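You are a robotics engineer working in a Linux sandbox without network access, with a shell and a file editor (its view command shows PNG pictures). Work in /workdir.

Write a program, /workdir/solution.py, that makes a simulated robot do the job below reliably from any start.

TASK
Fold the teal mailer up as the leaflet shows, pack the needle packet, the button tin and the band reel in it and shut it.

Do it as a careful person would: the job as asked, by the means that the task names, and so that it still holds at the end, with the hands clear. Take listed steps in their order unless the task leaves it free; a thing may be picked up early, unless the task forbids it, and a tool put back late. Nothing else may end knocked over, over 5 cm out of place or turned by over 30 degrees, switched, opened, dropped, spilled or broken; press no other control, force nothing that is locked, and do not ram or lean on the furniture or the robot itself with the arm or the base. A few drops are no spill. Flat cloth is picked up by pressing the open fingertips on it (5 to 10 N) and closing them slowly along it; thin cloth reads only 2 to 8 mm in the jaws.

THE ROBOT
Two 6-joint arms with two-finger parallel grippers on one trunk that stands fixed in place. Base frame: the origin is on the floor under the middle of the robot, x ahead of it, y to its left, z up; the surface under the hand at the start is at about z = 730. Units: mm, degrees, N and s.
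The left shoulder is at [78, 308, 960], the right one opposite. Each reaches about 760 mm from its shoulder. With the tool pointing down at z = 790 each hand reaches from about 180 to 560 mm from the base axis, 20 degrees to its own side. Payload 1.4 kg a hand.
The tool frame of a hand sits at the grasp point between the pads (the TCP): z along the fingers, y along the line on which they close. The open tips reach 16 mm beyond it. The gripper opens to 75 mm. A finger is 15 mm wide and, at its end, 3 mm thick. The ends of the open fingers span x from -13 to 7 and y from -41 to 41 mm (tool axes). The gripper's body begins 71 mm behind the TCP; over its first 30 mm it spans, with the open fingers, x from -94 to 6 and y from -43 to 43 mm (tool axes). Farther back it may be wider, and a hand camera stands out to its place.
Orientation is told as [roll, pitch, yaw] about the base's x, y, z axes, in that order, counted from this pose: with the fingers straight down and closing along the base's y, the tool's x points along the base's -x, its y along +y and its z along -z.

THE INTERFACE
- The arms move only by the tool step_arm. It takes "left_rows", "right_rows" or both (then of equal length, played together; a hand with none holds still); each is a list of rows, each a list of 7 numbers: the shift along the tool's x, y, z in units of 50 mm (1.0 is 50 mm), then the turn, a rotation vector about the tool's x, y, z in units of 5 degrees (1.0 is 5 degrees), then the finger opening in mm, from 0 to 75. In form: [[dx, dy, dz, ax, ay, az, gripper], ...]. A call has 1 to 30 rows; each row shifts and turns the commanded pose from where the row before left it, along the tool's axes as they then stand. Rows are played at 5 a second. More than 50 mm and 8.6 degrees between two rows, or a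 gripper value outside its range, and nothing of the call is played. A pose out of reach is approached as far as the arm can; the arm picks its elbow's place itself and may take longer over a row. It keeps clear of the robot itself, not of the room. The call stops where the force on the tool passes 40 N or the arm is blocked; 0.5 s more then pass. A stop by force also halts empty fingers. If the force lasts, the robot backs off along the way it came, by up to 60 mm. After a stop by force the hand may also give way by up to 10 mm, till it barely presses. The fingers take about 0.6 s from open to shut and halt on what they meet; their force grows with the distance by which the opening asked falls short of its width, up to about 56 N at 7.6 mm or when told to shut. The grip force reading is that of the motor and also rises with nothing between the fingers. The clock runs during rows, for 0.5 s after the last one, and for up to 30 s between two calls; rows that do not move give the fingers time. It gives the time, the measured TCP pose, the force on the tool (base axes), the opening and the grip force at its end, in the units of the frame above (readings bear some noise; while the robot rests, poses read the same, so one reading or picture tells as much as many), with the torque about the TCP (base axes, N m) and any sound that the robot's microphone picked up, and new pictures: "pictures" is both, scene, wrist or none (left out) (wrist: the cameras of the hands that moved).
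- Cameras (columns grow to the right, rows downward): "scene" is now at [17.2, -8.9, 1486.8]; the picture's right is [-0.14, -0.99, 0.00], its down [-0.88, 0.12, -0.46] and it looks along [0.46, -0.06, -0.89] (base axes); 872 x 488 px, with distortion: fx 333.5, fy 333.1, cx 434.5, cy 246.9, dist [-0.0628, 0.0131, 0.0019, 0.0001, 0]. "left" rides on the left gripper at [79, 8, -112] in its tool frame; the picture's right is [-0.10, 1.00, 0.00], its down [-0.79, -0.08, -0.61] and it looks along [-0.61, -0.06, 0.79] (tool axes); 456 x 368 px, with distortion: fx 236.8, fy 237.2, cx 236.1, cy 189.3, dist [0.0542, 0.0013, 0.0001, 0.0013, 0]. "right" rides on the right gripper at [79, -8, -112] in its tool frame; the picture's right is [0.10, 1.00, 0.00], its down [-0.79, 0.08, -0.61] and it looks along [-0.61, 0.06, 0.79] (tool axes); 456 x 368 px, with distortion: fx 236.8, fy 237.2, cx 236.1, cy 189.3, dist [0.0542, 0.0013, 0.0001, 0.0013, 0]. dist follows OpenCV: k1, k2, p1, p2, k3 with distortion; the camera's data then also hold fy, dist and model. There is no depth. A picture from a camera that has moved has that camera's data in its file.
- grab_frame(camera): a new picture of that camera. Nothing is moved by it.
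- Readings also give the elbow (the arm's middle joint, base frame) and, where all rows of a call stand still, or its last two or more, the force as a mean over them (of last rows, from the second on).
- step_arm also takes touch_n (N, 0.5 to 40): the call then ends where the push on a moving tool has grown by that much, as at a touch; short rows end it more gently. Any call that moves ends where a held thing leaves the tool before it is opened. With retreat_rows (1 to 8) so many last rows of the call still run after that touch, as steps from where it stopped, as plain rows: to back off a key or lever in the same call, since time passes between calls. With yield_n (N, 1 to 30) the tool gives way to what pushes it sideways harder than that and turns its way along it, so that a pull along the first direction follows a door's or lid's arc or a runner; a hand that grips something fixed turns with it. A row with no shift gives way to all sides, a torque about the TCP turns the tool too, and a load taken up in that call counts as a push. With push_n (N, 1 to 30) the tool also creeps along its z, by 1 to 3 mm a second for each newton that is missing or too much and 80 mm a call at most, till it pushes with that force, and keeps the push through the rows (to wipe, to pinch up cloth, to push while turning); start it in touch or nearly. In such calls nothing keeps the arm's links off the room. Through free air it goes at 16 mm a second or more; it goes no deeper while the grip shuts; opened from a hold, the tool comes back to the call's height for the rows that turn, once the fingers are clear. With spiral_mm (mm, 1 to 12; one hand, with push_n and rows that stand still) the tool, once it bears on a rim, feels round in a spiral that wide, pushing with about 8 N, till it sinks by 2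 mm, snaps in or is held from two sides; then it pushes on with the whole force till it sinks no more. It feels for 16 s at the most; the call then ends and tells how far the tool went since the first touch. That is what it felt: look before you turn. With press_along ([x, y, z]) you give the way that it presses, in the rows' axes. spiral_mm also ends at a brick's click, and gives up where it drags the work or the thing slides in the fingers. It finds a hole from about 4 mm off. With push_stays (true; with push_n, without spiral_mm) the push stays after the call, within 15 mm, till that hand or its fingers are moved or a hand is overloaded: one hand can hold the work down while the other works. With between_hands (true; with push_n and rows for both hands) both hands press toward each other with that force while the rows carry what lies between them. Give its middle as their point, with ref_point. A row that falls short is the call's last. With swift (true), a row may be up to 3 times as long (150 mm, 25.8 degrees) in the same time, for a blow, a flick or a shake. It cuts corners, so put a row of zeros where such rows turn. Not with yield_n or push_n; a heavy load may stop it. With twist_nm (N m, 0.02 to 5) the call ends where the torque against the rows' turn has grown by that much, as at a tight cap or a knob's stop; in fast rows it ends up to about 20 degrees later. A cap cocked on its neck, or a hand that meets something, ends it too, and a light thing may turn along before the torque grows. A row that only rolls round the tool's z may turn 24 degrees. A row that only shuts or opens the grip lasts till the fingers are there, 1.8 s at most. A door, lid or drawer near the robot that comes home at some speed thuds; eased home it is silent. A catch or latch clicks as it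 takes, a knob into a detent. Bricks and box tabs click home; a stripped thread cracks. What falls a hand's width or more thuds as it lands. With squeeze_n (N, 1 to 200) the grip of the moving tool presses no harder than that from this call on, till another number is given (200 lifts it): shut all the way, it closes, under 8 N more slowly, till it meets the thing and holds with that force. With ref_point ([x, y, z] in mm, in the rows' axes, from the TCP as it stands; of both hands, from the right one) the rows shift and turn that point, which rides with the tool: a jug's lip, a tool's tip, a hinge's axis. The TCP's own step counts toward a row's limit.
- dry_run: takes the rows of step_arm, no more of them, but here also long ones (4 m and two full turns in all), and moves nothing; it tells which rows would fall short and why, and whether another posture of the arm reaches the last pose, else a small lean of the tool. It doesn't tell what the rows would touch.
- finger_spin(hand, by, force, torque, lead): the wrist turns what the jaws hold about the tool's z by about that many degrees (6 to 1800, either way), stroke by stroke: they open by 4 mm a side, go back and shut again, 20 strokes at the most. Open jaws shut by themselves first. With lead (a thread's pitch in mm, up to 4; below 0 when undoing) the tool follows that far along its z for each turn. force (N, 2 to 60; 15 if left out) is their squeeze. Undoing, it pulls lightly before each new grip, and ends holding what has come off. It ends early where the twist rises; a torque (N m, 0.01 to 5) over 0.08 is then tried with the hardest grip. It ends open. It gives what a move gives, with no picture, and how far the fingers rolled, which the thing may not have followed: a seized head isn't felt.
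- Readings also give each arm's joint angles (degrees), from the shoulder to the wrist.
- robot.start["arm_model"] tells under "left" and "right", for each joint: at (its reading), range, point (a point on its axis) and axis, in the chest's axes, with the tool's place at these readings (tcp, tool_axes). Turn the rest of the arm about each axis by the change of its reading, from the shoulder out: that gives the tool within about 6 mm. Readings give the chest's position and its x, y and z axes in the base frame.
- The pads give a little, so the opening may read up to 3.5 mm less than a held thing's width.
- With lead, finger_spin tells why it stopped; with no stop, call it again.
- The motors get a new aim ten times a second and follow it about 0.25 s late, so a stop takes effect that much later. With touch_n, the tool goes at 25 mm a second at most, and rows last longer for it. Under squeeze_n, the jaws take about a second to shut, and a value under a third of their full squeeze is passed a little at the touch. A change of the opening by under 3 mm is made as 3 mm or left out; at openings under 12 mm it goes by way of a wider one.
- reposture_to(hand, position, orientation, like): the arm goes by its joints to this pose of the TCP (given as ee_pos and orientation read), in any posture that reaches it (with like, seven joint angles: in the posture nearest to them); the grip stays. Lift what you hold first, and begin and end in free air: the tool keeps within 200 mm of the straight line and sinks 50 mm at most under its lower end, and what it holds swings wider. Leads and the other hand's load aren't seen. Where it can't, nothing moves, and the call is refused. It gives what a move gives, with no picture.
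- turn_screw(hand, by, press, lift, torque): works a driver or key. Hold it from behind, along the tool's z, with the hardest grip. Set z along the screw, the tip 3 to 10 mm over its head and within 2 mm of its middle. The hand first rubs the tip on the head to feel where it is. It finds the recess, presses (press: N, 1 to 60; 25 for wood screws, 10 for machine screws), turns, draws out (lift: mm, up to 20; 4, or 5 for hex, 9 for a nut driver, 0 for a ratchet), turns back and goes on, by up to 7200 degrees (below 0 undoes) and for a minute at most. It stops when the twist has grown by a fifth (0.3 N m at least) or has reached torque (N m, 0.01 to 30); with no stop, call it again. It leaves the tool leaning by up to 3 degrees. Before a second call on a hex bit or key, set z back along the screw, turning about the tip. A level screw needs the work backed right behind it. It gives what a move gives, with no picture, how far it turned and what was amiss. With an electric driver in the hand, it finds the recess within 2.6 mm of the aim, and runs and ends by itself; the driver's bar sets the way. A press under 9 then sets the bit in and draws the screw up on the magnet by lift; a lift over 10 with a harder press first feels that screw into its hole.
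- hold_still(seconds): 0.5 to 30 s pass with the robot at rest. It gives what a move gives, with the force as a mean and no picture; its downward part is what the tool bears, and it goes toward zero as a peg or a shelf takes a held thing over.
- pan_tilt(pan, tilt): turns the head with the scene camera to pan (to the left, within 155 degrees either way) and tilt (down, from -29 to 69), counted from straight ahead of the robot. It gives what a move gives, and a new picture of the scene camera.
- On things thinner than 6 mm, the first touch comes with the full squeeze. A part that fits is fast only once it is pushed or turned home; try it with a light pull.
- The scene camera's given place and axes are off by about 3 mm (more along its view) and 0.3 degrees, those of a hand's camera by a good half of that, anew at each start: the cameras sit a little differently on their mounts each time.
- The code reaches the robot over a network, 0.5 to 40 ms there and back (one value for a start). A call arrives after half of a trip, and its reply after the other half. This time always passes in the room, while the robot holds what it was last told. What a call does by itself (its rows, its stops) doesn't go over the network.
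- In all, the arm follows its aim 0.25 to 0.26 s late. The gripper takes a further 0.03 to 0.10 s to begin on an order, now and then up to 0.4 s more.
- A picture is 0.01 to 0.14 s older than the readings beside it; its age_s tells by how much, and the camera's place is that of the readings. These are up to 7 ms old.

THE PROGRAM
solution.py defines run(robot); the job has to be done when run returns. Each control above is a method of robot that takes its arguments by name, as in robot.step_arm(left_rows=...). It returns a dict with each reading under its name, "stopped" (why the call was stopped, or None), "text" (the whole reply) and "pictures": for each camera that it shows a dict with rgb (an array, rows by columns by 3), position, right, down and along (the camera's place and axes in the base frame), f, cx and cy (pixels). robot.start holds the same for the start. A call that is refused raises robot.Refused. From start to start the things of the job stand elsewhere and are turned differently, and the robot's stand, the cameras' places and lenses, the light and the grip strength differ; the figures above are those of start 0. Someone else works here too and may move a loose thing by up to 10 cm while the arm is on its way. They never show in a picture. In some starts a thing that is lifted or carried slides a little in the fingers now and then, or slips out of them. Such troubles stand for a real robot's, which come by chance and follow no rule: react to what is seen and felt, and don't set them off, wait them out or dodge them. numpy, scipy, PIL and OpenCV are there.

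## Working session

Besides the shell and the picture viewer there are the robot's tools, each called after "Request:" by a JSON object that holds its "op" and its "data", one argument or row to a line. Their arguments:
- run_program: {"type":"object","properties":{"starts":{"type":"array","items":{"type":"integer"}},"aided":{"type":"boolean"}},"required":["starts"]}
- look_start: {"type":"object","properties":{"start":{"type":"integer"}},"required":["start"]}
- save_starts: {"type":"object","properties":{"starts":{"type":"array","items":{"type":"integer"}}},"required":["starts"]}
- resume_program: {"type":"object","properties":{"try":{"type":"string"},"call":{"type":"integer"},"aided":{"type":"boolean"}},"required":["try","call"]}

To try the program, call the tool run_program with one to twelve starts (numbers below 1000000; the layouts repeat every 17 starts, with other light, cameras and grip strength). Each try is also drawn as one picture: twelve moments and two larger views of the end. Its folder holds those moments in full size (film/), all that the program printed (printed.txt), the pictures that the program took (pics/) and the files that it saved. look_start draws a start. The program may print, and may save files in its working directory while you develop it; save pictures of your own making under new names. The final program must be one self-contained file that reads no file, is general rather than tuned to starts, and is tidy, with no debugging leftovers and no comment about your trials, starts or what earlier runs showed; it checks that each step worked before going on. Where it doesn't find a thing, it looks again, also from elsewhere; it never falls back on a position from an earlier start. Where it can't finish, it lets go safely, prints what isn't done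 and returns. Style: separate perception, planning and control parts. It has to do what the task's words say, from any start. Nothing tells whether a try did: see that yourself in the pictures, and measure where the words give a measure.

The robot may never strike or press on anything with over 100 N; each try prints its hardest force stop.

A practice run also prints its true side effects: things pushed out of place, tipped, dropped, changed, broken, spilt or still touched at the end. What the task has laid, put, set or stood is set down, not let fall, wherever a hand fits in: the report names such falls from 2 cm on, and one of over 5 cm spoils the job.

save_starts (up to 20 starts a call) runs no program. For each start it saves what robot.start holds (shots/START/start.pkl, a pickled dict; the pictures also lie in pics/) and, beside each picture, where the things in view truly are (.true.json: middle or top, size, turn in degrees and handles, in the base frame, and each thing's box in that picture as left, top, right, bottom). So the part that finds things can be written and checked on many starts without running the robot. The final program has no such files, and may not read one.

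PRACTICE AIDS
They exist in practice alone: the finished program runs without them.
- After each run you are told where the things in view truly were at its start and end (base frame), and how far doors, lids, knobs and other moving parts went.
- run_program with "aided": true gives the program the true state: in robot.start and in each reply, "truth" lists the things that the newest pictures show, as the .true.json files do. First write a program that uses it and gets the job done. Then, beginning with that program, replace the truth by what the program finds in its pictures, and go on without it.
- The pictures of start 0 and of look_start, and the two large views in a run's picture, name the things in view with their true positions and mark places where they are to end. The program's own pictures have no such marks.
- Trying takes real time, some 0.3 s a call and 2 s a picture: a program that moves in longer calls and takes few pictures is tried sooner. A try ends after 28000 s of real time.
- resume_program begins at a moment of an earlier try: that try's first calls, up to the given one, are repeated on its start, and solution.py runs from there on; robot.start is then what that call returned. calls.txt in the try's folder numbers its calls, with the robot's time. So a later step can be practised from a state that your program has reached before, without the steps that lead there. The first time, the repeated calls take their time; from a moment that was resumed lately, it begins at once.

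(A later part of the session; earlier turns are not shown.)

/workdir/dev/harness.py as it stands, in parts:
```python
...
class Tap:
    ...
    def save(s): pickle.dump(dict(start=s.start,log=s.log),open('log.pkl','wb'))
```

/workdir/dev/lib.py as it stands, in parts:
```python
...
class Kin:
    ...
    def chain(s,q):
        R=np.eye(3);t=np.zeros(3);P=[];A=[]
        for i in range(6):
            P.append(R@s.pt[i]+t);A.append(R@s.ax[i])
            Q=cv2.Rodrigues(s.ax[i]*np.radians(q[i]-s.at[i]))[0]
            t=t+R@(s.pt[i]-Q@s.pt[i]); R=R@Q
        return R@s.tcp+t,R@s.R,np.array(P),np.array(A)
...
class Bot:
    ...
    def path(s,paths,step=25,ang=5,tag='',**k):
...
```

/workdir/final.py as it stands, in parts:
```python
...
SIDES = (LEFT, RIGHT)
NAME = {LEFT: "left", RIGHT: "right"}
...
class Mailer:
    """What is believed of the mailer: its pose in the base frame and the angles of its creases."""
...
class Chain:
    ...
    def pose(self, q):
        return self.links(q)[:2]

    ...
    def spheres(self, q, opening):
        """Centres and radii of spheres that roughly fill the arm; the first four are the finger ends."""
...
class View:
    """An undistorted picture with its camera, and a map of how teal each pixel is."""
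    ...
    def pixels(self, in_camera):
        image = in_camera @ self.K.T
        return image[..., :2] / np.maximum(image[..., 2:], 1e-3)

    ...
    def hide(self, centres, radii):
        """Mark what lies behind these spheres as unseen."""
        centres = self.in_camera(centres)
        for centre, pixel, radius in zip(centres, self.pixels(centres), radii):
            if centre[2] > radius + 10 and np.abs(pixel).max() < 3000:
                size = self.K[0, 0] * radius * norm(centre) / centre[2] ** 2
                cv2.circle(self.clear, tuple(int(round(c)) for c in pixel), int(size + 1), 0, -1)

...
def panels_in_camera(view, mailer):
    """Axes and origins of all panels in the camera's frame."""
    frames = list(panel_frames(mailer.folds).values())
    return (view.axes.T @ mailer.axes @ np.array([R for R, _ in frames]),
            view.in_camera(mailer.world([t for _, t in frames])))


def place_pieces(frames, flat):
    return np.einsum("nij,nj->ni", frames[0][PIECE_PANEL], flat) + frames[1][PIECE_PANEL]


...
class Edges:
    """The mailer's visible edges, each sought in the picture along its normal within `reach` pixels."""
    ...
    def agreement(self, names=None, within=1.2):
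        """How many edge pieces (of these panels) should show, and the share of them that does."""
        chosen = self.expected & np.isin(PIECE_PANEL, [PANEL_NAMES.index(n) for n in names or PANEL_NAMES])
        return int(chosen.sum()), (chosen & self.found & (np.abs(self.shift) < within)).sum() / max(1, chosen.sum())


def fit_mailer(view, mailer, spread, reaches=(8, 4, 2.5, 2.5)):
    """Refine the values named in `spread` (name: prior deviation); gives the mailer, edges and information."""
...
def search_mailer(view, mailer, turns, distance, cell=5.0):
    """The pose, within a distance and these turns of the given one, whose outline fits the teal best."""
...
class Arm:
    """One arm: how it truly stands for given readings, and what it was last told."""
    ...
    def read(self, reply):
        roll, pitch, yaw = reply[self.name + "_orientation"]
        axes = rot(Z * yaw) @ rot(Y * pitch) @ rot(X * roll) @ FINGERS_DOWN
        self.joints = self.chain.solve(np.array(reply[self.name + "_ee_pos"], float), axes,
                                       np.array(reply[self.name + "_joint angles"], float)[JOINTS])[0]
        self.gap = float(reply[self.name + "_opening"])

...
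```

```bash
cd /workdir; cat dev/ex.py
```

```text
from bot2 import *
from box import on
X,Y,Z=np.eye(3)
def other(h): return 'left' if h=='right' else 'right'
def Rx(a): return rv2R([a,0,0])
def Ry(a): return rv2R([0,a,0])
def walkR(az,t,pitch,yaw,roll):
    R=T(az,t,roll); d=T(az,90)[:,2]; x=R[:,0]
    R=rv2R(np.cross(x,[0,0,-1.])*pitch)@R
    return rv2R(np.cross(x,d)*yaw)@R
def hold(b,h,p,R,g,F=18,via=()):
    p=np.array([*p,3.])
    b.go(h,*via,(p+Z*50,R,g),step=35,ang=7)
    b.go(h,(p+Z*10,),(p+Z*2,),(None,None,None,-Z*F),step=12)
def unhold(b,h,up=50):
    p,R=b.tip(h,0,True); b.go(h,(None,None,None,Z*0),(p+Z*up,),step=20)
def walk(b,h,E,az,roll,F=4,pic=None,g=75):
    """get the lower finger under the edge point E; az is the way the fingers push"""
    W=lambda t,p,y: walkR(az,t,p,y,roll); d=T(az,90)[:,2]; f=-int(np.sign(W(15,0,0)[2,1])); E=np.array([*E,0.])
    go=lambda *W,**k: b.go(h,*W,f=f,**k)
    go((E-d*12+Z*40,W(12,0,-8),g),step=30,ang=7)
    go((E-d*10+Z*8,),(E-d*10,None,None,-Z),step=8)
    go((E-d,None,None,d-Z),(None,None,None,d*F-Z),step=4)
    go((None,None,None,d*F),(E-d+Z*7,),step=2,pic=pic)
    go((None,W(12,22,-8)),(None,W(12,22,12)),(None,W(35,22,12)),pic=pic)
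    go((E+d*8+Z*7,W(45,10,5),None,d*2),step=4,pic=pic)
    return f
def stub(b): return getattr(b.rb,'stub',0)==1
def drag(b,goal,yaw,F=6,mu=.45,gain=1.05,y=0,d=185,Rs=None,P=None):
    da=yaw-b.m['yaw']; Q=Rz(gain*da); t=gain*b.M.T@(np.array([*goal,730.])-b.c); u=X; c=np.array([0,y,3.])
    P={h:np.array([*P[h],3.]) for h in P} if P else {'left':c-u*d,'right':c+u*d}; R=Rs or {'left':b.M.T@tool(-30,20),'right':b.M.T@tool(85,15)}
    b.move({h:[(P[h]+Z*50,R[h],0)] for h in P},step=35,ang=7)
    b.move({h:[(P[h]+Z*8,),(P[h]+Z,),(None,None,None,-Z*F)] for h in P},step=12)
    P1={h:Q@P[h]+t for h in P}; n=int(max(np.linalg.norm(P1[h]-P[h]) for h in P)/10)+1
    Fh={h:unit(P1[h]-P[h])*mu*(F+2) for h in P}
    b.move({h:[(None,None,None,Fh[h]-Z*F)]+[(Rz(gain*da*i/n)@P[h]+t*i/n+Z,Rz(gain*da*i/n*(Rs is not None))@R[h]) for i in range(1,n+1)] for h in P},step=30,A=None)
    for i in range(0):
        for h in P:
            e=(P1[h]-b.tip(h)[0])*[1,1,0]; Fh[h]=Fh[h]+e*.2
        b.move({h:[(None,None,None,Fh[h]-Z*F)] for h in P})
    b.move({h:[(None,None,None,-Z*F),(None,None,None,Z*0),(P1[h]+Z*40,)] for h in P},step=20,A=None)
    if stub(b): m=mailer(b.rb.r); m['centre']=[*goal,731]; m['yaw']=yaw
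    b.look('scene',True); Pr('  now',b.m['centre'],b.m['yaw'])
def thing(b,name):
    for e in [dict(r=b.rb.start)]+b.log:
        for t in e['r'].get('truth',[]):
            if t['name']==name: out=t
    return out
def W2M(b,p): return b.M.T@(np.array([*p[:2],730.])-b.c)
def park(b,h,src,dst,yaw0=0,yaw1=0,lean=10,w=75):
    R0_,R1_=[b.M.T@tool(0,lean)@Rz(-y) for y in(yaw0,yaw1)]; a,c=W2M(b,src),W2M(b,dst)
    b.go(h,(a+Z*70,R0_,w),step=35,ang=7); b.go(h,(a+Z*3,),step=15)
    b.go(h,(None,None,0),squeeze_n=20); b.go(h,(a+Z*60,),(c+Z*60,R1_),(c+Z*15,),(c+Z*3,),step=25,ang=7)
    b.go(h,(None,None,w),(None,),(None,),squeeze_n=200); b.go(h,(c+Z*70,),step=25)

def hand(s): return 'right' if s>0 else 'left'
def Ts(s,az,t,r=0): return T(s*az,t,s*r)
def V(s,x,y,z): return np.array([s*x,y,z],float)
def wait(b,t): b.rec(b.rb.hold_still(seconds=t))
def carry(b,goal,yaw,B=80):
    A={'B':B}; P=on(A,'B',56,238); R=Rx(B-90)@T(90,75,0)
    b.go('right',(P+X*60+Z*20,R,70),(P,),step=25,ang=7); b.go('right',(None,None,0),pic='wrist')
    b.A=A={'B':79}; P=on(A,'B',56,238); R=Rx(-11)@T(90,75,0); b.go('right',(P,R),A=None)
    da=yaw-b.m['yaw']; t=b.M.T@(np.array([*goal,730.])-b.c)
    b.go('right',*[(Rz(da*u)@P+t*u+Z,Rz(da*u)@R) for u in np.linspace(0,1,13)],step=25,A=None,pic='both')
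    if stub(b): m=mailer(b.rb.r); m['centre']=[*goal,731]; m['yaw']=yaw
    b.look('scene',True)

def pinch(b,s,x=35,F=8,z=26,goal=None):
    h=hand(s); R=Ts(s,90,32,0); p=V(s,x,-55,z)
    b.go(h,(p+V(s,35,-3,70),R,40),step=30,ang=7); b.go(h,(p+V(s,0,-2,0),),step=15); b.go(h,(None,None,0)); b.A={**b.A,'F':90}
    if goal:
        b.look('scene',True); da=goal[2]-b.m['yaw']; t=b.M.T@(np.array([*goal[:2],730.])-b.c); p,R=b.tip(h,0,True)
        b.go(h,(p+Z*2,),(Rz(da)@p+t+Z*2,Rz(da)@R),step=10,A=None); p=Rz(da)@p+t
        if stub(b): m=mailer(b.rb.r); m['centre']=[*goal[:2],731]; m['yaw']=goal[2]
    b.go(h,(p,None,None,-Z*F),pic='both',A=None); b.look('scene',True)
def unpinch(b,s):
    h=hand(s); p,R=b.tip(h,0,True); b.go(h,(None,None,None,Z*0)); b.go(h,(p-Y*2,None,36),(None,),(p+V(s,35,-3,70),),step=20); b.A={**b.A,'F':82}
def ear(b,s,sy,hold_s=8,top=143):
    e=('r' if s>0 else 'l')+('f' if sy<0 else 'b')+'e'; h=hand(s); A0={**b.A,'B':90 if sy<0 else b.A['B']}
    O=np.array([(45,45,120),(45,40,120),(75,30,150),(105,35,180)] if sy<0 else [(105,45,120),(85,45,120),(75,48,120),(72,52,120)])
    R=lambda a:Ts(s,*[np.interp(a,[-10,45,90,143],O[:,i]) for i in range(3)]); P=lambda a,o=5:on({**A0,e:a},e,s*127,sy*(54+np.interp(a,[60,143],[32,23])),o)
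    b.go(h,(V(s,190,P(-15)[1],80),R(-15),0),step=30,ang=7); b.go(h,(P(-15)+V(s,35,0,0),),(P(-15),),step=20)
    def sweep(seq,F=1.5,**k): b.go(h,*[(P(a),R(a),0,(P(a,0)-P(a,1))*F) for a in seq],step=20,ang=6,pic='scene',A=lambda u:{**A0,e:np.interp(u,[0,1],[seq[0],seq[-1]])},**k)
    sweep([0,10,20])
    for q in([30,40],[50,60],[70,80],[90,100],[110,120],[130,top]): sweep(q,adapt=.6)
    pass; b.A={**A0,e:140}; wait(b,hold_s)
    b.go(h,*[(P(a)*[1,1,0]+Z*P(top)[2],R(a),0,Z*0) for a in(125,105,85,70)],step=20,ang=7,A=None,pic='scene'); b.A={**A0,e:85}
    b.go(h,(P(70)+V(s,40,0,0),),(P(70)+V(s,80,-10,35),),step=20,ang=7,pic='scene')

def flapA(s,u):
    n='r' if s>0 else 'l'; return {n+'o':min(u,90),n+'t':np.clip(u-90,0,90),n+'i':np.clip(u-180,0,90)}
def flapP(s,u,y=0,out=3,x=205): return on(flapA(s,u),('r' if s>0 else 'l')+'i',s*x,y,out)

def flapR(s,u): return T(0,np.interp(u,[0,30,90,150],[10,12,28,35]),0,s*np.interp(u,[0,45,90,130,180,210],[50,52,42,25,8,0]))
def flap_up(b,s,y=-5,F0=10):
    h,o=hand(s),hand(-s); p,Ro=b.tip(o,0,True)
    b.move({h:[(V(s,235,y,80),flapR(s,0),0)]},step=30,ang=7)
    c=V(-s,93,0,0); up=lambda u:(c+Ry(-s*12*u)@(p-c)+Z*12*u,Ry(-s*12*u)@Ro)
    b.go(o,(p,None,None,Z*0),up(1),step=20,ang=3,A=None)
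    b.go(h,(V(s,245,y,20),),(V(s,203,y,16),),step=20,A=None,pic='both')
    b.move({o:[up(.66),up(.33),up(0),(p,None,None,-Z*F0)],h:[(V(s,202,y,26),),(V(s,200,y,36),),(flapP(s,25,y,9),)]},A=None,pic='scene')
def flap_sweep(b,s,seq,y=-5,pic='scene',**k):
    h=hand(s); A0=dict(b.A); W=[]
    P=lambda u,k=0:flapP(s,u,y,np.interp(u,[20,60,90],[10,4,3])*(1-k),np.interp(u,[35,83,190,240],[205,178,178,200]))
    for u in seq:
        n=unit(P(u,1)-P(u)); W.append((P(u),flapR(s,u),float(np.clip(100-s*P(u)[0],0,75)) if u>100 else 0,n*np.interp(u,[30,85,110,180,190,240],[.5,1.5,5,6,7,3])))
    b.go(h,*W,f=s,step=20,ang=7,pic=pic,A=lambda t:{**A0,**flapA(s,np.interp(t,[0,1],[seq[0],seq[-1]]))},**k); b.A={**A0,**flapA(s,seq[-1])}
def flap_roll(b,s,y=-5):
    h=hand(s)
    for q in([83,90],[105,120,135],[150,165,180],[190,200],[210,220],[230,240]): flap_sweep(b,s,q,y,adapt=.5,pic='scene')
    latch(b,s,y)
def latch(b,s,y=-5):
    h=hand(s); b.A={**b.A,**flapA(s,270)}; still=[(None,)]*3
    W=lambda o,z,F=0:(V(s,94.5-o/2,y,z),flapR(s,270),o,-Z*F)
    b.go(h,W(36,16,3),W(36,15),step=8,A=None,pic='scene')
    for i in range(4):
        r=b.go(h,*([W(o,15+(36-o)*.8) for o in range(33,11,-3)] if i==0 else [W(15,20),W(15,30)]),W(9,38),*still,pic='scene',A=None); c='heard' in r; Pr(r[h+'_grasp_force'])
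        r=b.go(h,W(9,22,8),(None,),step=4,pic='scene',A=None); c=c or 'heard' in r; Pr(r[h+'_grasp_force'])
        b.go(h,W(9,b.tip(h)[0][2]),A=None)
        if c or stub(b): break
    b.go(h,(None,None,36),(None,),(V(s,89.5,y-30,95),),pic='both',A=None)
def square(b,s,B0=78,B1=93,t=30):
    h=hand(s); P=lambda B:on({'B':B},'B',s*105,176); R=lambda B:Rx(B-90)@Ts(s,90,60,0)
    b.go(h,(P(B0)-R(B0)[:,2]*48,R(B0+3),75),(P(B0),),step=25,ang=7,pic='wrist'); b.go(h,(None,None,0),A=None)
    b.go(h,(P(B1),R(B1-1)),step=10,A=None,pic='both'); b.A={**b.A,'B':88}
    wait(b,t); b.look()
    b.go(h,(P(88),R(88),50),(None,),(P(88)-R(88)[:,2]*55,),pic='both',A=None)

def press(b,h,k,x,f,to=146.5):
    sy=1 if k=='B' else -1; P=lambda a:on({k:a},k,x,sy*104,3); n=unit([0,-.35*sy,-1])
    def ang(): p=b.tip(h,f)[0]; return np.degrees(np.arctan2(p[2]-1.5,sy*p[1]-54))
    b.go(h,(P(141),None,None,n*5),f=f,keep=1,A=None,pic='scene'); Pr('  ang',ang())
    for F in(10,14,17,20,23,26,26,26):
        b.go(h,(P(147),None,None,n*F),f=f,keep=1,A=None); Pr('  ang',ang())
        if ang()>to or stub(b): break
    b.look(); b.go(h,(P(145),None,None,n*5),f=f,keep=1,A=None); wait(b,8)
def back_over(b,h='right'):
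    f=-1
    def P(a): return on({'B':a},'B',55,np.interp(a,[90,140],[230,224]),2)
    def R(a): return T(np.interp(a,[0,45,90,143],[90,90,120,120]),np.interp(a,[0,15,45,100,143],[45,55,58,55,40]),np.interp(a,[0,45,100,143],[90,55,40,55]))
    def sweep(seq): b.go(h,*[(P(a),R(a),60,Z*0) for a in seq],f=f,step=25,ang=12,pic='scene',A=None)
    sweep((120,130,140)); wait(b,5); sweep((130,120,110,100,90,76)); b.A={'B':76}
    b.go(h,(P(76)+X*100,),f=f)
    R=T(135,67,70); P=lambda a,o=4,x=-20:on({'B':a},'B',x,106,o)
    b.go(h,(P(70,25,150)+Z*50,R,0),(P(70,25,100),),(P(70,15),),step=25,ang=7)
    def sweep(seq,F=0,**k): b.go(h,*[(P(a),R,0,(P(a,0)-P(a,1))*F) for a in seq],step=25,ang=7,pic='scene',A=lambda u:{'B':np.interp(u,[0,1],[seq[0],seq[-1]])},**k)
    sweep([75,85,95],1.5); sweep([105,115],2.5,adapt=.6); sweep([125,135],3,adapt=.6)
    press(b,h,'B',-20,0)
    sweep([135,120,105,90,75]); b.A={'B':88}
    b.go(h,(P(70,25,100),),(P(70,25,150)+Z*50,),([160,80,190],T(110,58,40),60),step=25,ang=7,pic='scene')
def front_wall(b,s=-1):
    h='left'; RF=lambda t:Ts(s,0,t,-90)@Ry(-20); R0_=RF(45); f=-int(np.sign(R0_[2,1]))
    p,R=b.tip('right',0,True)
    b.go(h,(V(s,120,-120,90),Ts(s,30,25,-40),75),(V(s,52,-140,40),R0_),f=f,step=30,ang=7)
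    b.go('right',(p+Z*50,Rx(-7)@R),pic='scene',A=None)
    b.go(h,(V(s,52,-138,10),),(V(s,50,-104,10),),f=f,step=10,pic='wrist')
    b.move({'right':[(p+Z*25,),(p,R)],h:[(V(s,50,-100,9),),(V(s,50,-98,8),)]},f={h:f},step=10,pic='both',A=None); b.go('right',(None,None,70),A=None)
    b.go('right',(p+X*40,Rx(-3)@T(90,66,0)),(V(1,150,35,170),T(85,55,0)),(V(1,150,0,120),T(85,48,0),54),pic='scene')
    hold(b,'right',(35,0),T(84,45),54,22); b.look('scene',True)
    A0=dict(b.A)
    def sweep(seq,x,F=4,**k): b.go(h,*[(on({'F':a},'F',x,-np.interp(a,[20,50],[99,104]),np.interp(a,[0,20,60],[3,8,3])),RF(np.interp(a,[0,20,90,140],[45,46,45,35])),np.interp(a,[0,60,140],[75,70,40]),Rx(-a)@Z*F) for a in seq],f=f,step=25,ang=12,pic='scene',A=lambda u:{**A0,'F':np.interp(u,[0,1],[seq[0],seq[-1]])},**k); b.A={**A0,'F':seq[-1]}
    sweep((20,),-50)
    for a in(35,50,65,80,92): sweep((a-7,a),-50,adapt=.6)
    sweep((80,65,50),-50,F=1); sweep((35,),-50,F=0)
    unhold(b,'right',30); hold(b,'right',(175,0),T(72,37),72,22); b.look('scene',True)
    sweep((35,),35,F=0); sweep((50,65),35,F=1.5); sweep((80,92),35,F=3.5)
    for a in(107,122,137): sweep((a-7,a),35,F=3.5,adapt=.6)
    press(b,h,'F',30,f); sweep((130,110,90),35,F=1); sweep((70,),35,F=0)
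    b.A={**A0,'F':88}; b.go(h,(V(s,-20,-110,90),),(V(s,120,-100,120),Ts(s,45,30,30),0),step=30,ang=7,pic='scene')

def WP(s,B,x=48,y=192): return on({'B':B},'B',s*x,y)
def WR(s,B): return Rx(B-90)@Ts(s,90,60,0)
def wing_hold(b,s,B0=79,B1=86,F=8):
    h=hand(s); R=WR(s,B0+3); P=WP(s,B0)
    b.go(h,(P-R[:,2]*115,R,75),step=30,ang=7,pic='wrist'); b.go(h,(P,),step=20); b.go(h,(None,None,0),A=None)
    b.go(h,(WP(s,B1),WR(s,B1)),(None,None,None,-Z*F),step=10,A=None,pic='both'); b.A={**b.A,'B':B1}
def wing_free(b,s):
    h=hand(s); p,R=b.tip(h,0,True); b.go(h,(None,None,None,Z*0)); b.go(h,(None,None,50),(None,),(p-R[:,2]*115,),A=None)

BOX={'B':89,'F':89,'lfe':90,'rfe':90,'lbe':90,'rbe':90,**flapA(1,270),**flapA(-1,270)}
def lid_hold(b,s,F=8):
    h=hand(s); R=Ts(s,90,70,0); P=on(b.A,'Lid',s*64,172)
    b.go(h,(P-R[:,2]*100,R,60),step=30,ang=7); b.go(h,(P,),step=20); b.go(h,(None,None,0),A=None)
    b.go(h,(None,None,None,-Z*F),A=None,pic='scene')
def track(b,h,P,R,N,u0,u1,du,f0,fmax=8,tol=3,g=0,f=0,A=None,pic='scene'):
    u=u0; F=f0; U=np.arange(u0-20,u1+20,.5); PU=np.array([P(x) for x in U])
    for i in range(int((u1-u0)/du*2)+4):
        un=min(u+du,u1); um=(u+un)/2
        b.go(h,(P(um),R(um),g,N(um)*F),(P(un),R(un),g,N(un)*F),f=f,step=20,ang=7,pic=pic,A=A(un) if A else None)
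        u=un if stub(b) else U[np.linalg.norm(PU-b.tip(h,f)[0],axis=1).argmin()]
        Fn=b.force(h,f,1); F=float(np.clip(Fn@N(u)/(N(u)@N(u)),0,fmax)) if not stub(b) else f0; Pr('   u',u,'F',round(F,1))
        if u>=u1-tol: return True
def tuck(b,s,top=100):
    h=hand(s); A0=dict(b.A); R=Ts(s,90,55,15); P=lambda t,o=5,x=55:on({**A0,'Tk':t},'Tk',s*x,263,o)
    b.go(h,(P(10,8,155)-Z*15,R,0),(P(-20,8,125),),(P(-20,8),),step=30,ang=7)
    track(b,h,P,lambda u:R,lambda u:P(u,0)-P(u,1),-5,top,20,3)
    b.go(h,*[(P(a),R,0,Z*0) for a in(80,60,40)],A=None); b.A={**A0,'Tk':55}; b.go(h,(P(40,8,150),),pic='scene')
def wing(b,s,top=149,hold_s=8):
    h=hand(s); e=('r' if s>0 else 'l')+'w'; A0=dict(b.A)
    O=np.array([(95,57,120),(78,57,120),(62,58,120),(60,60,120),(60,63,120)]); R=lambda a:Ts(s,*[np.interp(a,[-10,45,90,125,155],O[:,i]) for i in range(3)])
    P=lambda a,o=5:on({**A0,e:a},e,s*121,166,o)
    b.go(h,(P(-20)+V(s,45,0,10),R(-20),0),step=30,ang=7); b.go(h,(P(-20),),step=20)
    track(b,h,P,R,lambda u:P(u,0)-P(u,1),-5,top,22,2)
    wait(b,hold_s); b.look(); b.go(h,*[(P(a),R(a),0,Z*0) for a in(130,110,90,70)],A=None); b.A={**A0,e:90}
    b.go(h,(P(70)+V(s,60,0,10),),step=20,pic='scene')
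def backstop(b,s,x=30):
    h=hand(s); R=Ts(s,108,48,100)
    b.go(h,(V(s,150,30,90),Ts(s,90,50,70),0),(V(s,125,72,55),R),(V(s,x,72,40),),step=30,ang=7); b.go(h,(V(s,x,62,40),),pic='scene')
def shut(b,s,x=-20):
    h=hand(s); A0=dict(b.A); R=Ts(s,25,45,70)
    P=lambda L,t,o=4:on({**A0,'Lid':L,'Tk':t},'Tk',s*x,259,o)
    def F(L,t):
        Jm=np.array([P(L+1,t,0)-P(L,t,0),P(L,t+1,0)-P(L,t,0)])[:,1:]*180/np.pi
        return np.r_[0,np.linalg.solve(Jm,[150*min(1,L/14),145*np.clip((t-55)/45,0,1)])]
    b.go(h,(V(s,120,-70,190),R,0),(P(0,50,25),),step=30,ang=7)
    for q in([(0,55),(3,70),(8,82)],[(20,92),(30,99)],[(40,106),(48,111)],[(55,113)],[(60,112)],[(65,109)]):
        b.go(h,*[(P(L,t),R,0,F(L,t)) for L,t in q],step=15,pic='both',adapt=.6*(q[0][0]>0),A={**A0,'Lid':q[-1][0],'Tk':q[-1][1]} if len(q)==1 else None)
def wall_hold(b,s,F=8):
    h=hand(s); R=Ts(s,0,45,0); p=V(s,89.5,-22,38)
    b.go(h,(p+V(s,10,-45,55),R,36),step=30,ang=7); b.go(h,(p+V(s,0,-30,35),),(p,),step=15); b.go(h,(None,None,0),A=None); b.go(h,(None,None,None,-Z*F),pic='both',A=None)
def wall_free(b,s):
    h=hand(s); p,R=b.tip(h,0,True); b.go(h,(None,None,None,Z*0),A=None); b.go(h,(None,None,36),(None,),(p+V(s,0,-35,42),),(p+V(s,60,-35,50),),step=20,A=None)
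def tuck_hold(b,s,t=55,F=5):
    h=hand(s); R=Rx(t)@Ts(s,90,68,0); P=on({**b.A,'Tk':t},'Tk',s*50,248)
    b.go(h,(P-R[:,2]*70,R,50),step=30,ang=7); b.go(h,(P,),step=20,pic='wrist'); b.go(h,(None,None,0),A=None)
    b.go(h,(None,None,None,-Z*F),A=None,pic='scene')
def tuck_free(b,s):
    h=hand(s); p,R=b.tip(h,0,True); b.go(h,(None,None,None,Z*0),A=None); b.go(h,(None,None,40),(None,),(p-R[:,2]*75,),A=None)

def tuck2(b,s,top=105,x=38,y=267,fmax=13,ff=1.2):
    h,o=hand(s),hand(-s); A0=dict(b.A); R=Ts(s,90,52,15); p0=b.tip(o)[0]; sh=np.zeros(3)
    P=lambda t,out=5,x=x:on({**A0,'Tk':t},'Tk',s*x,y,out)+sh
    N=lambda t:P(t,0)-P(t,1)
    b.go(h,(P(10,8,155)-Z*15,R,0),(P(-20,8,125),),(P(-20,8),),step=30,ang=7)
    u=-5;F=3;U=np.arange(-30,top+20,.5)
    for i in range(14):
        un=min(u+18,top); um=(u+un)/2
        b.move({h:[(P(t),R,0,N(t)*F) for t in(um,un)],o:[(None,None,None,-Z*8-N(t)*[0,1,0]*F*ff) for t in(um,un)]},step=20,ang=7,pic='scene',A=None)
        sh=(b.tip(o)[0]-p0)*[1,2,0]
        p=b.tip(h)[0]; u=un if stub(b) else U[np.linalg.norm(np.array([P(t) for t in U])-p,axis=1).argmin()]
        F=float(np.clip(b.force(h,0,1)@N(u),0,fmax)); Pr('   u',u,'F',round(F,1),'sh',sh,'tip',p,'r',np.linalg.norm((p-on(A0,'Tk',0,221.5)-sh)[1:]).round())
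        if u>=top-4: break
    wait(b,8)
    b.move({h:[(P(a),R,0,Z*0) for a in(80,60,40)],o:[(None,None,None,-Z*8)]},A=None); b.A={**A0,'Tk':55}; b.go(h,(P(40,8,150),),pic='scene')

def SR(s,th,phi=30): return Rx(th)@Ts(s,90,phi,0)
def crease_lid(b,s,top=72,t=66):
    h=hand(s); A0=dict(b.A); R=lambda L:SR(s,np.interp(L,[0,60],[-8,5]),np.interp(L,[0,60],[42,30])); f=-int(np.sign(R(0)[1,1]))
    P=lambda L,o=1.5:on({**A0,'Lid':L,'Tk':t},'Tk',s*5,238,o)
    def N(L): d=unit(P(L+1)-P(L)); return unit(d*.6-Z*np.interp(L,[0,50],[1,.5]))*np.interp(L,[0,30],[1.5,1])
    b.go(h,(P(0,45)+V(s,60,0,0),R(0),75),f=f,step=30,ang=7,joint=1); b.go(h,(P(0,30),),(P(0,3),),f=f,pic='both')
    ok=track(b,h,P,R,N,0,top,12,2.5,fmax=7,g=75,f=f,pic='both')
    wait(b,8); b.go(h,*[(P(L),R(L),75,Z*0) for L in(65,55,45,35)],(P(35)+Z*25,),f=f,A=None,pic='both'); b.A={**A0,'Lid':43}
def straddle(b,s,L,t,r=44,phi=30):
    A={**b.A,'Lid':L,'Tk':t}; p=on(A,'Tk',s*5,221.5+r,1.5); q=on(A,'Lid',s*5,221.5-r,1.5); d=q-p
    return (p+q)/2,SR(s,np.degrees(np.arctan2(d[2],d[1])),phi),min(75,np.linalg.norm(d))
def shut2(b,s,x=-15):
    h,o=hand(s),hand(-s); A0=dict(b.A); f=-int(np.sign(SR(s,0)[1,1])); sh=np.zeros(3)
    def pose(L,t,r,g=None,th=None):
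        A={**A0,'Lid':L,'Tk':t}; p=on(A,'Tk',s*x,221.5+r,1.5); d=on(A,'Lid',s*x,221.5-r,1.5)-p
        return p+sh,SR(s,np.degrees(np.arctan2(d[2],d[1])) if th is None else th,np.interp(L,[0,50],[42,30])),g or min(75,np.linalg.norm(d))
    b.go(h,(pose(0,66,16,75,-8)[0]+V(s,40,0,45),SR(s,-8,42),75),f=f,step=30,ang=7,joint=1); b.go(h,(pose(0,66,16)[0]+Z*25,),(pose(0,66,16)[0]+Z*3,),f=f)
    b.go(h,(*pose(10,68,16,75,-8),[0,-1,-3]),(*pose(22,68,18,75,-10),[0,-.7,-3]),(*pose(34,70,24,75,-14),[0,0,-3]),f=f,pic='both',A=None)
    backstop(b,-s,25); b.go(o,(V(-s,25,59,48),),A=None); y0=b.tip(o)[0][1]
    for L,t,r in((42,72,38),(46,85,42),(48,100,43),(50,115,43),(50,115,43),(57,115,42),(64,113,41)):
        Fy=np.interp(t,[70,115],[.3,3.3])
        b.move({h:[(*pose(L,t,r),[0,Fy,-2.8]),(None,)],o:[(None,None,None,-Y*Fy*.6)]},f={h:f},pic='both',A=None,adapt=.6); Pr(b.tip(h,f)[0],b.tip(h,f)[0]-b.tip(h,f,1)[0],b.force(h,f))
def shut3(b,s,x=-15):
    h,o=hand(s),hand(-s); A0=dict(b.A); f=int(np.sign(SR(s,0)[1,1]))
    P=lambda L,r:on({**A0,'Lid':L},'Lid',s*x,221.5-r,1.5); N=lambda L:Rx(L)@-Y
    b.go(o,(V(-s,25,75,45),None,None,Z*0),(V(-s,135,80,55),),A=None)
    b.go(h,(P(60,52),SR(s,33),47,-Z*2),(P(68,50),SR(s,36),47,-Z*2),f=f,pic='both',A=None,adapt=.6)
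    b.go(h,(P(68,48),SR(s,15),54,N(68)*3),f=f,pic='both',A=None,keep=1)
    b.go(h,(P(72,45),SR(s,0),75,N(72)*4),f=f,pic='both',A=None,keep=1)
    b.go(h,(P(82,40),SR(s,0),75,N(82)*5),f=f,pic='both',A=None)
    b.go(h,(P(90,35),SR(s,-8),75,N(90)*10),f=f,pic='both',A=None)
    b.go(h,(None,None,None,Z*0),(P(90,35)+Z*40,),f=f,pic='both',A=None); wait(b,10); b.look()
```

```bash
cd /workdir; cat dev/sheet.py; cat > dev/cal1.py <<'E'
import sys,pickle; sys.path.insert(0,'/workdir')
from final import *
np.set_printoptions(precision=1,suppress=True,linewidth=200)
def truth(r):
    for t in r.get('truth',[]):
        if t['name']=='teal mailer': return t
for st in sys.argv[1:]:
    d=pickle.load(open(f'/workdir/runs/066_start{st}/log.pkl','rb')); S=d['start']; t=truth(S); print(t)
    M=Mailer(x=t['centre'][0],y=t['centre'][1],yaw=t['yaw']); out=[]
    arms={s:Arm(S,s) for s in SIDES}
    for e in d['log']:
        r=e['r']
        for s in SIDES:
            pic=r.get('pictures',{}).get(NAME[s])
            if not pic: continue
            a=arms[s]; a.read(r); v=View(pic); v.hide(*a.chain.spheres(a.joints,75))
            m=search_mailer(v,M,range(-6,7,3),60)
            m,ed,H=fit_mailer(v,m,dict(x=30,y=30,z=30,roll=6,pitch=6,yaw=6),(16,8,4,2.5,2.5,2.5))
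            n,ag=ed.agreement()
            print(e['n'],NAME[s][0],a.joints,m.origin-M.origin,np.array([m['roll'],m['pitch'],m.yaw-M.yaw]),n,round(ag,2),np.sqrt(np.diag(np.linalg.inv(H))))
            p,R=a.chain.pose(a.joints)
            out.append(dict(s=s,q=a.joints,m=m.values,H=H,ag=ag,n=n,cam=(v.position,v.axes),note=e['note'][s],mount=(R.T@(v.position-p),R.T@v.axes)))
    pickle.dump(dict(M=M.values,out=out,chains={s:arms[s].chain for s in SIDES}),open(f'/tmp/cal{st}.pkl','wb'))
E
time python3 dev/cal1.py 14
```

```text
import sys,pickle,glob,numpy as np,cv2
from PIL import Image
run=sorted(glob.glob(f'/workdir/runs/{sys.argv[1]}*'))[-1]; L=pickle.load(open(run+'/log.pkl','rb'))
sel=[int(a) for a in sys.argv[3:]]; cams=sys.argv[2]; ims=[]
for e in L['log']:
    if sel and e['n'] not in sel: continue
    for c,p in e['r'].get('pictures',{}).items():
        if c[0] not in cams: continue
        im=p['rgb']
        if c=='scene': im=cv2.resize(im[110:390,265:612],(456,368),interpolation=cv2.INTER_CUBIC)
        else: im=im[::-1,::-1]
        im=(255*(im/255)**.7).astype(np.uint8).copy(); cv2.putText(im,f"{e['n']}{c[0]}",(4,20),0,.7,(255,255,0),2); ims.append(im)
ims=ims[-12:]
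w=min(4,len(ims))
while len(ims)%w: ims.append(ims[0]*0)
Image.fromarray(np.vstack([np.hstack(ims[i:i+w]) for i in range(0,len(ims),w)])).save('/tmp/a.png')
{'name': 'teal mailer', 'centre': [373.0, -12.0, 731.0], 'size': [186.0, 108.0, 3.0], 'yaw': -94.0, 'tilt': 0, 'foot_top_z': [730.0, 733.0]}
3 l [ 16.3  36.   93.8  47.9  66.4 -10.5] [-7.8  0.7  5.7] [-2.1 -1.4 -1.3] 305 0.77 [0.1 0.1 0.2 0.  0.1 0. ]
4 l [36.7 41.9 82.5 57.2 78.5  7.5] [-7.9  1.9  2.4] [-2.4 -0.6 -1.4] 254 0.57 [0.1 0.1 0.2 0.1 0.1 0. ]
5 l [43.6 50.3 64.1 60.  91.5 -1.9] [-6.2  5.4  2.1] [-2.3 -0.4 -1.7] 234 0.81 [0.1 0.2 0.1 0.1 0.1 0. ]
6 l [ 40.7  39.   80.1  51.6  88.7 -21.3] [-5.   7.2  0. ] [-2.3 -0.8 -1.6] 240 0.85 [0.1 0.2 0.2 0.1 0.1 0. ]
7 l [ 38.1  38.1  90.2  46.6  88.2 -28.8] [-4.8  5.6 -0.2] [-2.4 -0.6 -1.3] 248 0.81 [0.1 0.1 0.1 0.1 0.1 0. ]
8 l [ 34.4  40.8  82.6  56.2  88.9 -33.5] [-5.9  5.8  1.2] [-2.4 -0.5 -1.1] 262 0.79 [0.1 0.1 0.1 0.1 0.1 0. ]
9 l [ 49.5  32.6  99.2  46.2  96.1 -14. ] [-4.8  5.8 -3.3] [-2.3 -0.  -1.3] 249 0.57 [0.1 0.2 0.3 0.1 0.1 0.1]
10 l [ 27.9  32.9 101.8  38.   70.2  12.9] [-6.6  1.4  2.3] [-2.1 -0.9 -1.3] 281 0.6 [0.1 0.1 0.2 0.1 0.1 0. ]
11 l [ 20.3  27.5 112.3  24.5  68.5  12.6] [-7.3  1.3  2.1] [-2.1 -1.  -1.5] 267 0.78 [0.1 0.1 0.2 0.1 0.1 0. ]
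12 l [ 29.4  30.  100.5  50.   65.2  31.6] [-7.9 -1.3  0.7] [-2.1 -2.  -1.4] 264 0.63 [0.1 0.1 0.4 0.1 0.1 0. ]
13 l [37.3 43.2 93.3 45.4 74.2 41.2] [-6.5 -0.3  1.6] [-2.1 -0.9 -1.5] 180 0.57 [0.1 0.2 0.2 0.1 0.1 0. ]
14 l [37.2 50.2 71.7 47.  71.8 58.8] [-3.8  0.3  2.6] [-2.1 -0.7 -1.4] 147 0.71 [0.2 0.4 0.3 0.1 0.2 0.1]
15 l [47.5 37.5 77.8 58.9 83.  73.9] [-7.6  0.4  0.8] [-2.3 -0.4 -1.5] 295 0.68 [0.1 0.1 0.2 0.1 0.1 0. ]
16 l [ 51.1  51.7  69.1  49.9 104.8  77.3] [-29.5  -8.2  16.2] [-3.3  1.3  2.7] 168 0.33 [1.1 0.9 1.3 0.2 0.2 0.3]
17 l [ 54.4  39.3  91.5  36.7  99.2 108.9] [-2.2 -0.4 -2.2] [-2.2  0.2 -1.7] 286 0.58 [0.1 0.1 0.3 0.1 0.1 0. ]
18 l [ 43.7  32.  108.6  25.1  79.4 104.3] [-1.7 -1.5 -3.1] [-1.9 -0.4 -1.5] 216 0.65 [0.1 0.2 0.3 0.1 0.1 0.1]
19 l [ 50.4  34.6 103.9  15.2  98.4  78.5] [-30.3 -12.6  15.9] [-3.4  1.1  1.5] 169 0.37 [1.2 1.1 1.2 0.2 0.2 0.3]
20 l [ 34.1  16.3 133.9   6.7  73.9  46.1] [-5.7 -0.4 -3.8] [-2.  -0.7 -1.7] 319 0.56 [0.1 0.1 0.2 0.  0.1 0.1]
21 l [ 30.2  21.8 133.3 -13.6  58.   85.8] [-1.9 -2.6 -3.9] [-1.1 -0.7 -1.5] 239 0.69 [0.1 0.3 0.3 0.1 0.1 0.1]
22 l [41.  46.6 71.  58.4 84.6 28.8] [-7.3  2.4  2.5] [-2.5 -0.7 -1.8] 223 0.68 [0.1 0.2 0.2 0.1 0.1 0.1]
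23 l [ 21.9  22.7 123.7  18.6  73.  -62.1] [-5.4  3.2 -1.1] [-2.2 -0.8 -1.6] 343 0.77 [0.1 0.1 0.1 0.  0.  0. ]
24 l [  18.5   34.7   95.    43.7   69.  -100. ] [-3.6  3.5  3.3] [-2.  -1.1 -1.3] 328 0.77 [0.1 0.1 0.1 0.  0.  0. ]
26 r [ 25.4  29.  100.1  45.   89.9 -20.1] [-0.9 -1.5 -1.1] [-2.3 -0.2 -1.3] 240 0.83 [0.1 0.1 0.2 0.1 0.1 0. ]
27 r [ 34.7  34.4  96.6  44.2  88.  -32.2] [-2.  -0.7 -3.1] [-2.1  0.1 -1.2] 270 0.75 [0.1 0.1 0.1 0.  0.  0. ]
28 r [ 45.8  27.6 106.7  43.3  96.1 -17.8] [-2.5 -3.5 -5. ] [-2.2 -0.4 -1.4] 270 0.66 [0.1 0.1 0.2 0.1 0.1 0. ]
29 r [33.1 38.1 89.  55.  78.6  4. ] [-2.2 -2.5 -2.2] [-2.4 -0.1 -1.7] 270 0.64 [0.1 0.1 0.2 0.1 0.1 0. ]
30 r [28.  42.1 82.9 47.7 67.5  2.2] [-1.3 -1.   0.2] [-2.6  0.5 -1.2] 224 0.86 [0.1 0.2 0.2 0.1 0.1 0.1]
31 r [30.5 35.  98.5 38.4 70.6 15.5] [-2.9  0.3 -2. ] [-2.6  0.3 -1. ] 260 0.61 [0.1 0.2 0.2 0.1 0.1 0. ]
32 r [30.8 34.7 91.3 51.3 84.2 19. ] [-3.3 -0.4 -0.1] [-2.7 -0.1 -1.3] 236 0.58 [0.1 0.2 0.2 0.1 0.1 0. ]
33 r [32.2 32.4 96.8 50.1 65.4 34.7] [-4.2 -0.5 -3.1] [-2.9  0.5 -1. ] 219 0.73 [0.1 0.2 0.2 0.1 0.1 0. ]
34 r [21.1 37.3 94.8 42.5 69.7 41.9] [-1.2 -0.7  1.7] [-2.7  0.5 -1.3] 210 0.74 [0.1 0.2 0.2 0.1 0.1 0. ]
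35 r [38.8 45.1 89.8 46.6 74.1 42.5] [-1.7 -1.5 -2.7] [-1.6  0.3 -1.3] 175 0.63 [0.1 0.4 0.2 0.2 0.1 0. ]
36 r [39.5 26.6 95.4 53.3 82.2 65.9] [-6.1 -2.3 -3.3] [-2.6  0.  -1.4] 303 0.68 [0.1 0.2 0.2 0.1 0.1 0. ]
37 r [ 38.7  28.2 115.1  23.5  78.1  99.4] [-1.1 -2.3 -6.2] [-2.5  0.6 -1.2] 229 0.57 [0.1 0.2 0.4 0.1 0.1 0.1]
38 r [ 46.8  27.3 111.4  27.4  97.5 101.2] [-2.1 -2.3 -4.9] [-2.6  0.2 -1.1] 271 0.68 [0.1 0.2 0.1 0.1 0.1 0.1]
39 r [ 39.5  20.1 133.7  -3.5  92.9  99.7] [-0.3 -1.7 -5.7] [-2.6  0.5 -0.9] 240 0.63 [0.2 0.3 0.2 0.1 0.1 0.1]
40 r [ 37.   20.9 127.    4.7  92.   66.3] [-14.3  12.    7.9] [-3.8 -1.1 -3.3] 202 0.48 [0.5 0.9 0.5 0.1 0.2 0.2]
41 r [ 39.8  20.7 128.2   6.3  76.3  51.8] [-2.2 -0.7 -6.2] [-3.   0.3 -0.5] 253 0.6 [0.1 0.4 0.2 0.1 0.1 0.1]
42 r [ 14.7  17.1 138.4  -4.2  49.   69.6] [-2.5  0.5 -1.7] [-2.9  0.6 -0.7] 278 0.64 [0.1 0.1 0.2 0.1 0.1 0. ]
43 r [ 36.3  43.1  78.6  57.3  89.1 -31.3] [-2.4 -1.5 -1.9] [-1.9 -0.  -1.3] 235 0.86 [0.1 0.1 0.1 0.  0.1 0. ]
44 r [ 33.9  28.8 113.8  19.2  76.8 -50.2] [-0.4 -0.9 -4. ] [-2.2  0.1 -1.2] 198 0.74 [0.1 0.2 0.1 0.  0.1 0. ]
45 r [ 25.9  43.7  73.4  61.   95.5 -83.2] [ 0.8 -1.8  0.4] [-2.   0.3 -1.5] 269 0.65 [0.1 0.1 0.3 0.1 0.1 0. ]
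46 r [  17.3   34.5   94.9   44.1   69.  -101.2] [-0.4  2.4 -0.3] [-1.8  0.7 -1.6] 322 0.61 [0.1 0.2 0.1 0.  0.  0. ]
47 r [  35.9   34.1  102.5   31.7   77.3 -109. ] [-1.8  1.3 -2.4] [-1.8 -0.5 -0.8] 197 0.62 [0.1 0.2 0.1 0.1 0.1 0. ]
real	0m4.678s
user	0m4.845s
sys	0m0.168s
```

```bash
cd /workdir; cat > dev/show.py <<'E'
import sys; sys.path.insert(0,'/workdir')
from final import *
from PIL import Image
def overlay(v,m,zoom=2,crop=None,label=''):
    ed=Edges(v,m,2.5); im=(255*(v.rgb/255)**.7).astype(np.uint8); im[v.clear==0]=im[v.clear==0]//2+[60,0,0]
    im=cv2.resize(im,None,fx=zoom,fy=zoom,interpolation=cv2.INTER_CUBIC)
    px=v.pixels(place_pieces(panels_in_camera(v,m),ed.flat))
    for p,e,f,s in zip(px,ed.expected,ed.found,ed.shift):
        if e: cv2.circle(im,tuple(int(round(c)) for c in (p+.5)*zoom-.5),1+(zoom>2),(255,0,0) if not f else (0,255,0) if abs(s)<1.2 else (255,255,0),-1)
    if crop: im=im[crop[1]*zoom:crop[3]*zoom,crop[0]*zoom:crop[2]*zoom].copy()
    cv2.putText(im,str(label),(4,20),0,.6,(255,255,0),2)
    return im
def sheet(ims,w=2,name='/tmp/a.png'):
    H=max(i.shape[0] for i in ims); W=max(i.shape[1] for i in ims); ims=[np.pad(i,((0,H-i.shape[0]),(0,W-i.shape[1]),(0,0))) for i in ims]
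    w=min(w,len(ims))
    while len(ims)%w: ims.append(ims[0]*0)
    Image.fromarray(np.vstack([np.hstack(ims[i:i+w]) for i in range(0,len(ims),w)])).save(name)
E
cat > /tmp/t.py <<'E'
import sys,pickle; sys.path.insert(0,'/workdir/dev')
from show import *
d=pickle.load(open('/workdir/runs/066_start14/log.pkl','rb')); c=pickle.load(open('/tmp/cal14.pkl','rb'))
pics=[(e['n'],p) for e in d['log'] for k,p in e['r'].get('pictures',{}).items() if k!='scene']
ims=[]
for i in (1,13,21,30):
    o=c['out'][i]; v=View(pics[i][1]); v.hide(*c['chains'][o['s']].spheres(o['q'],75)); ims.append(overlay(v,Mailer(**o['m']),2,label=pics[i][0]))
sheet(ims)
E
python3 /tmp/t.py
```

```text
(no output)
```

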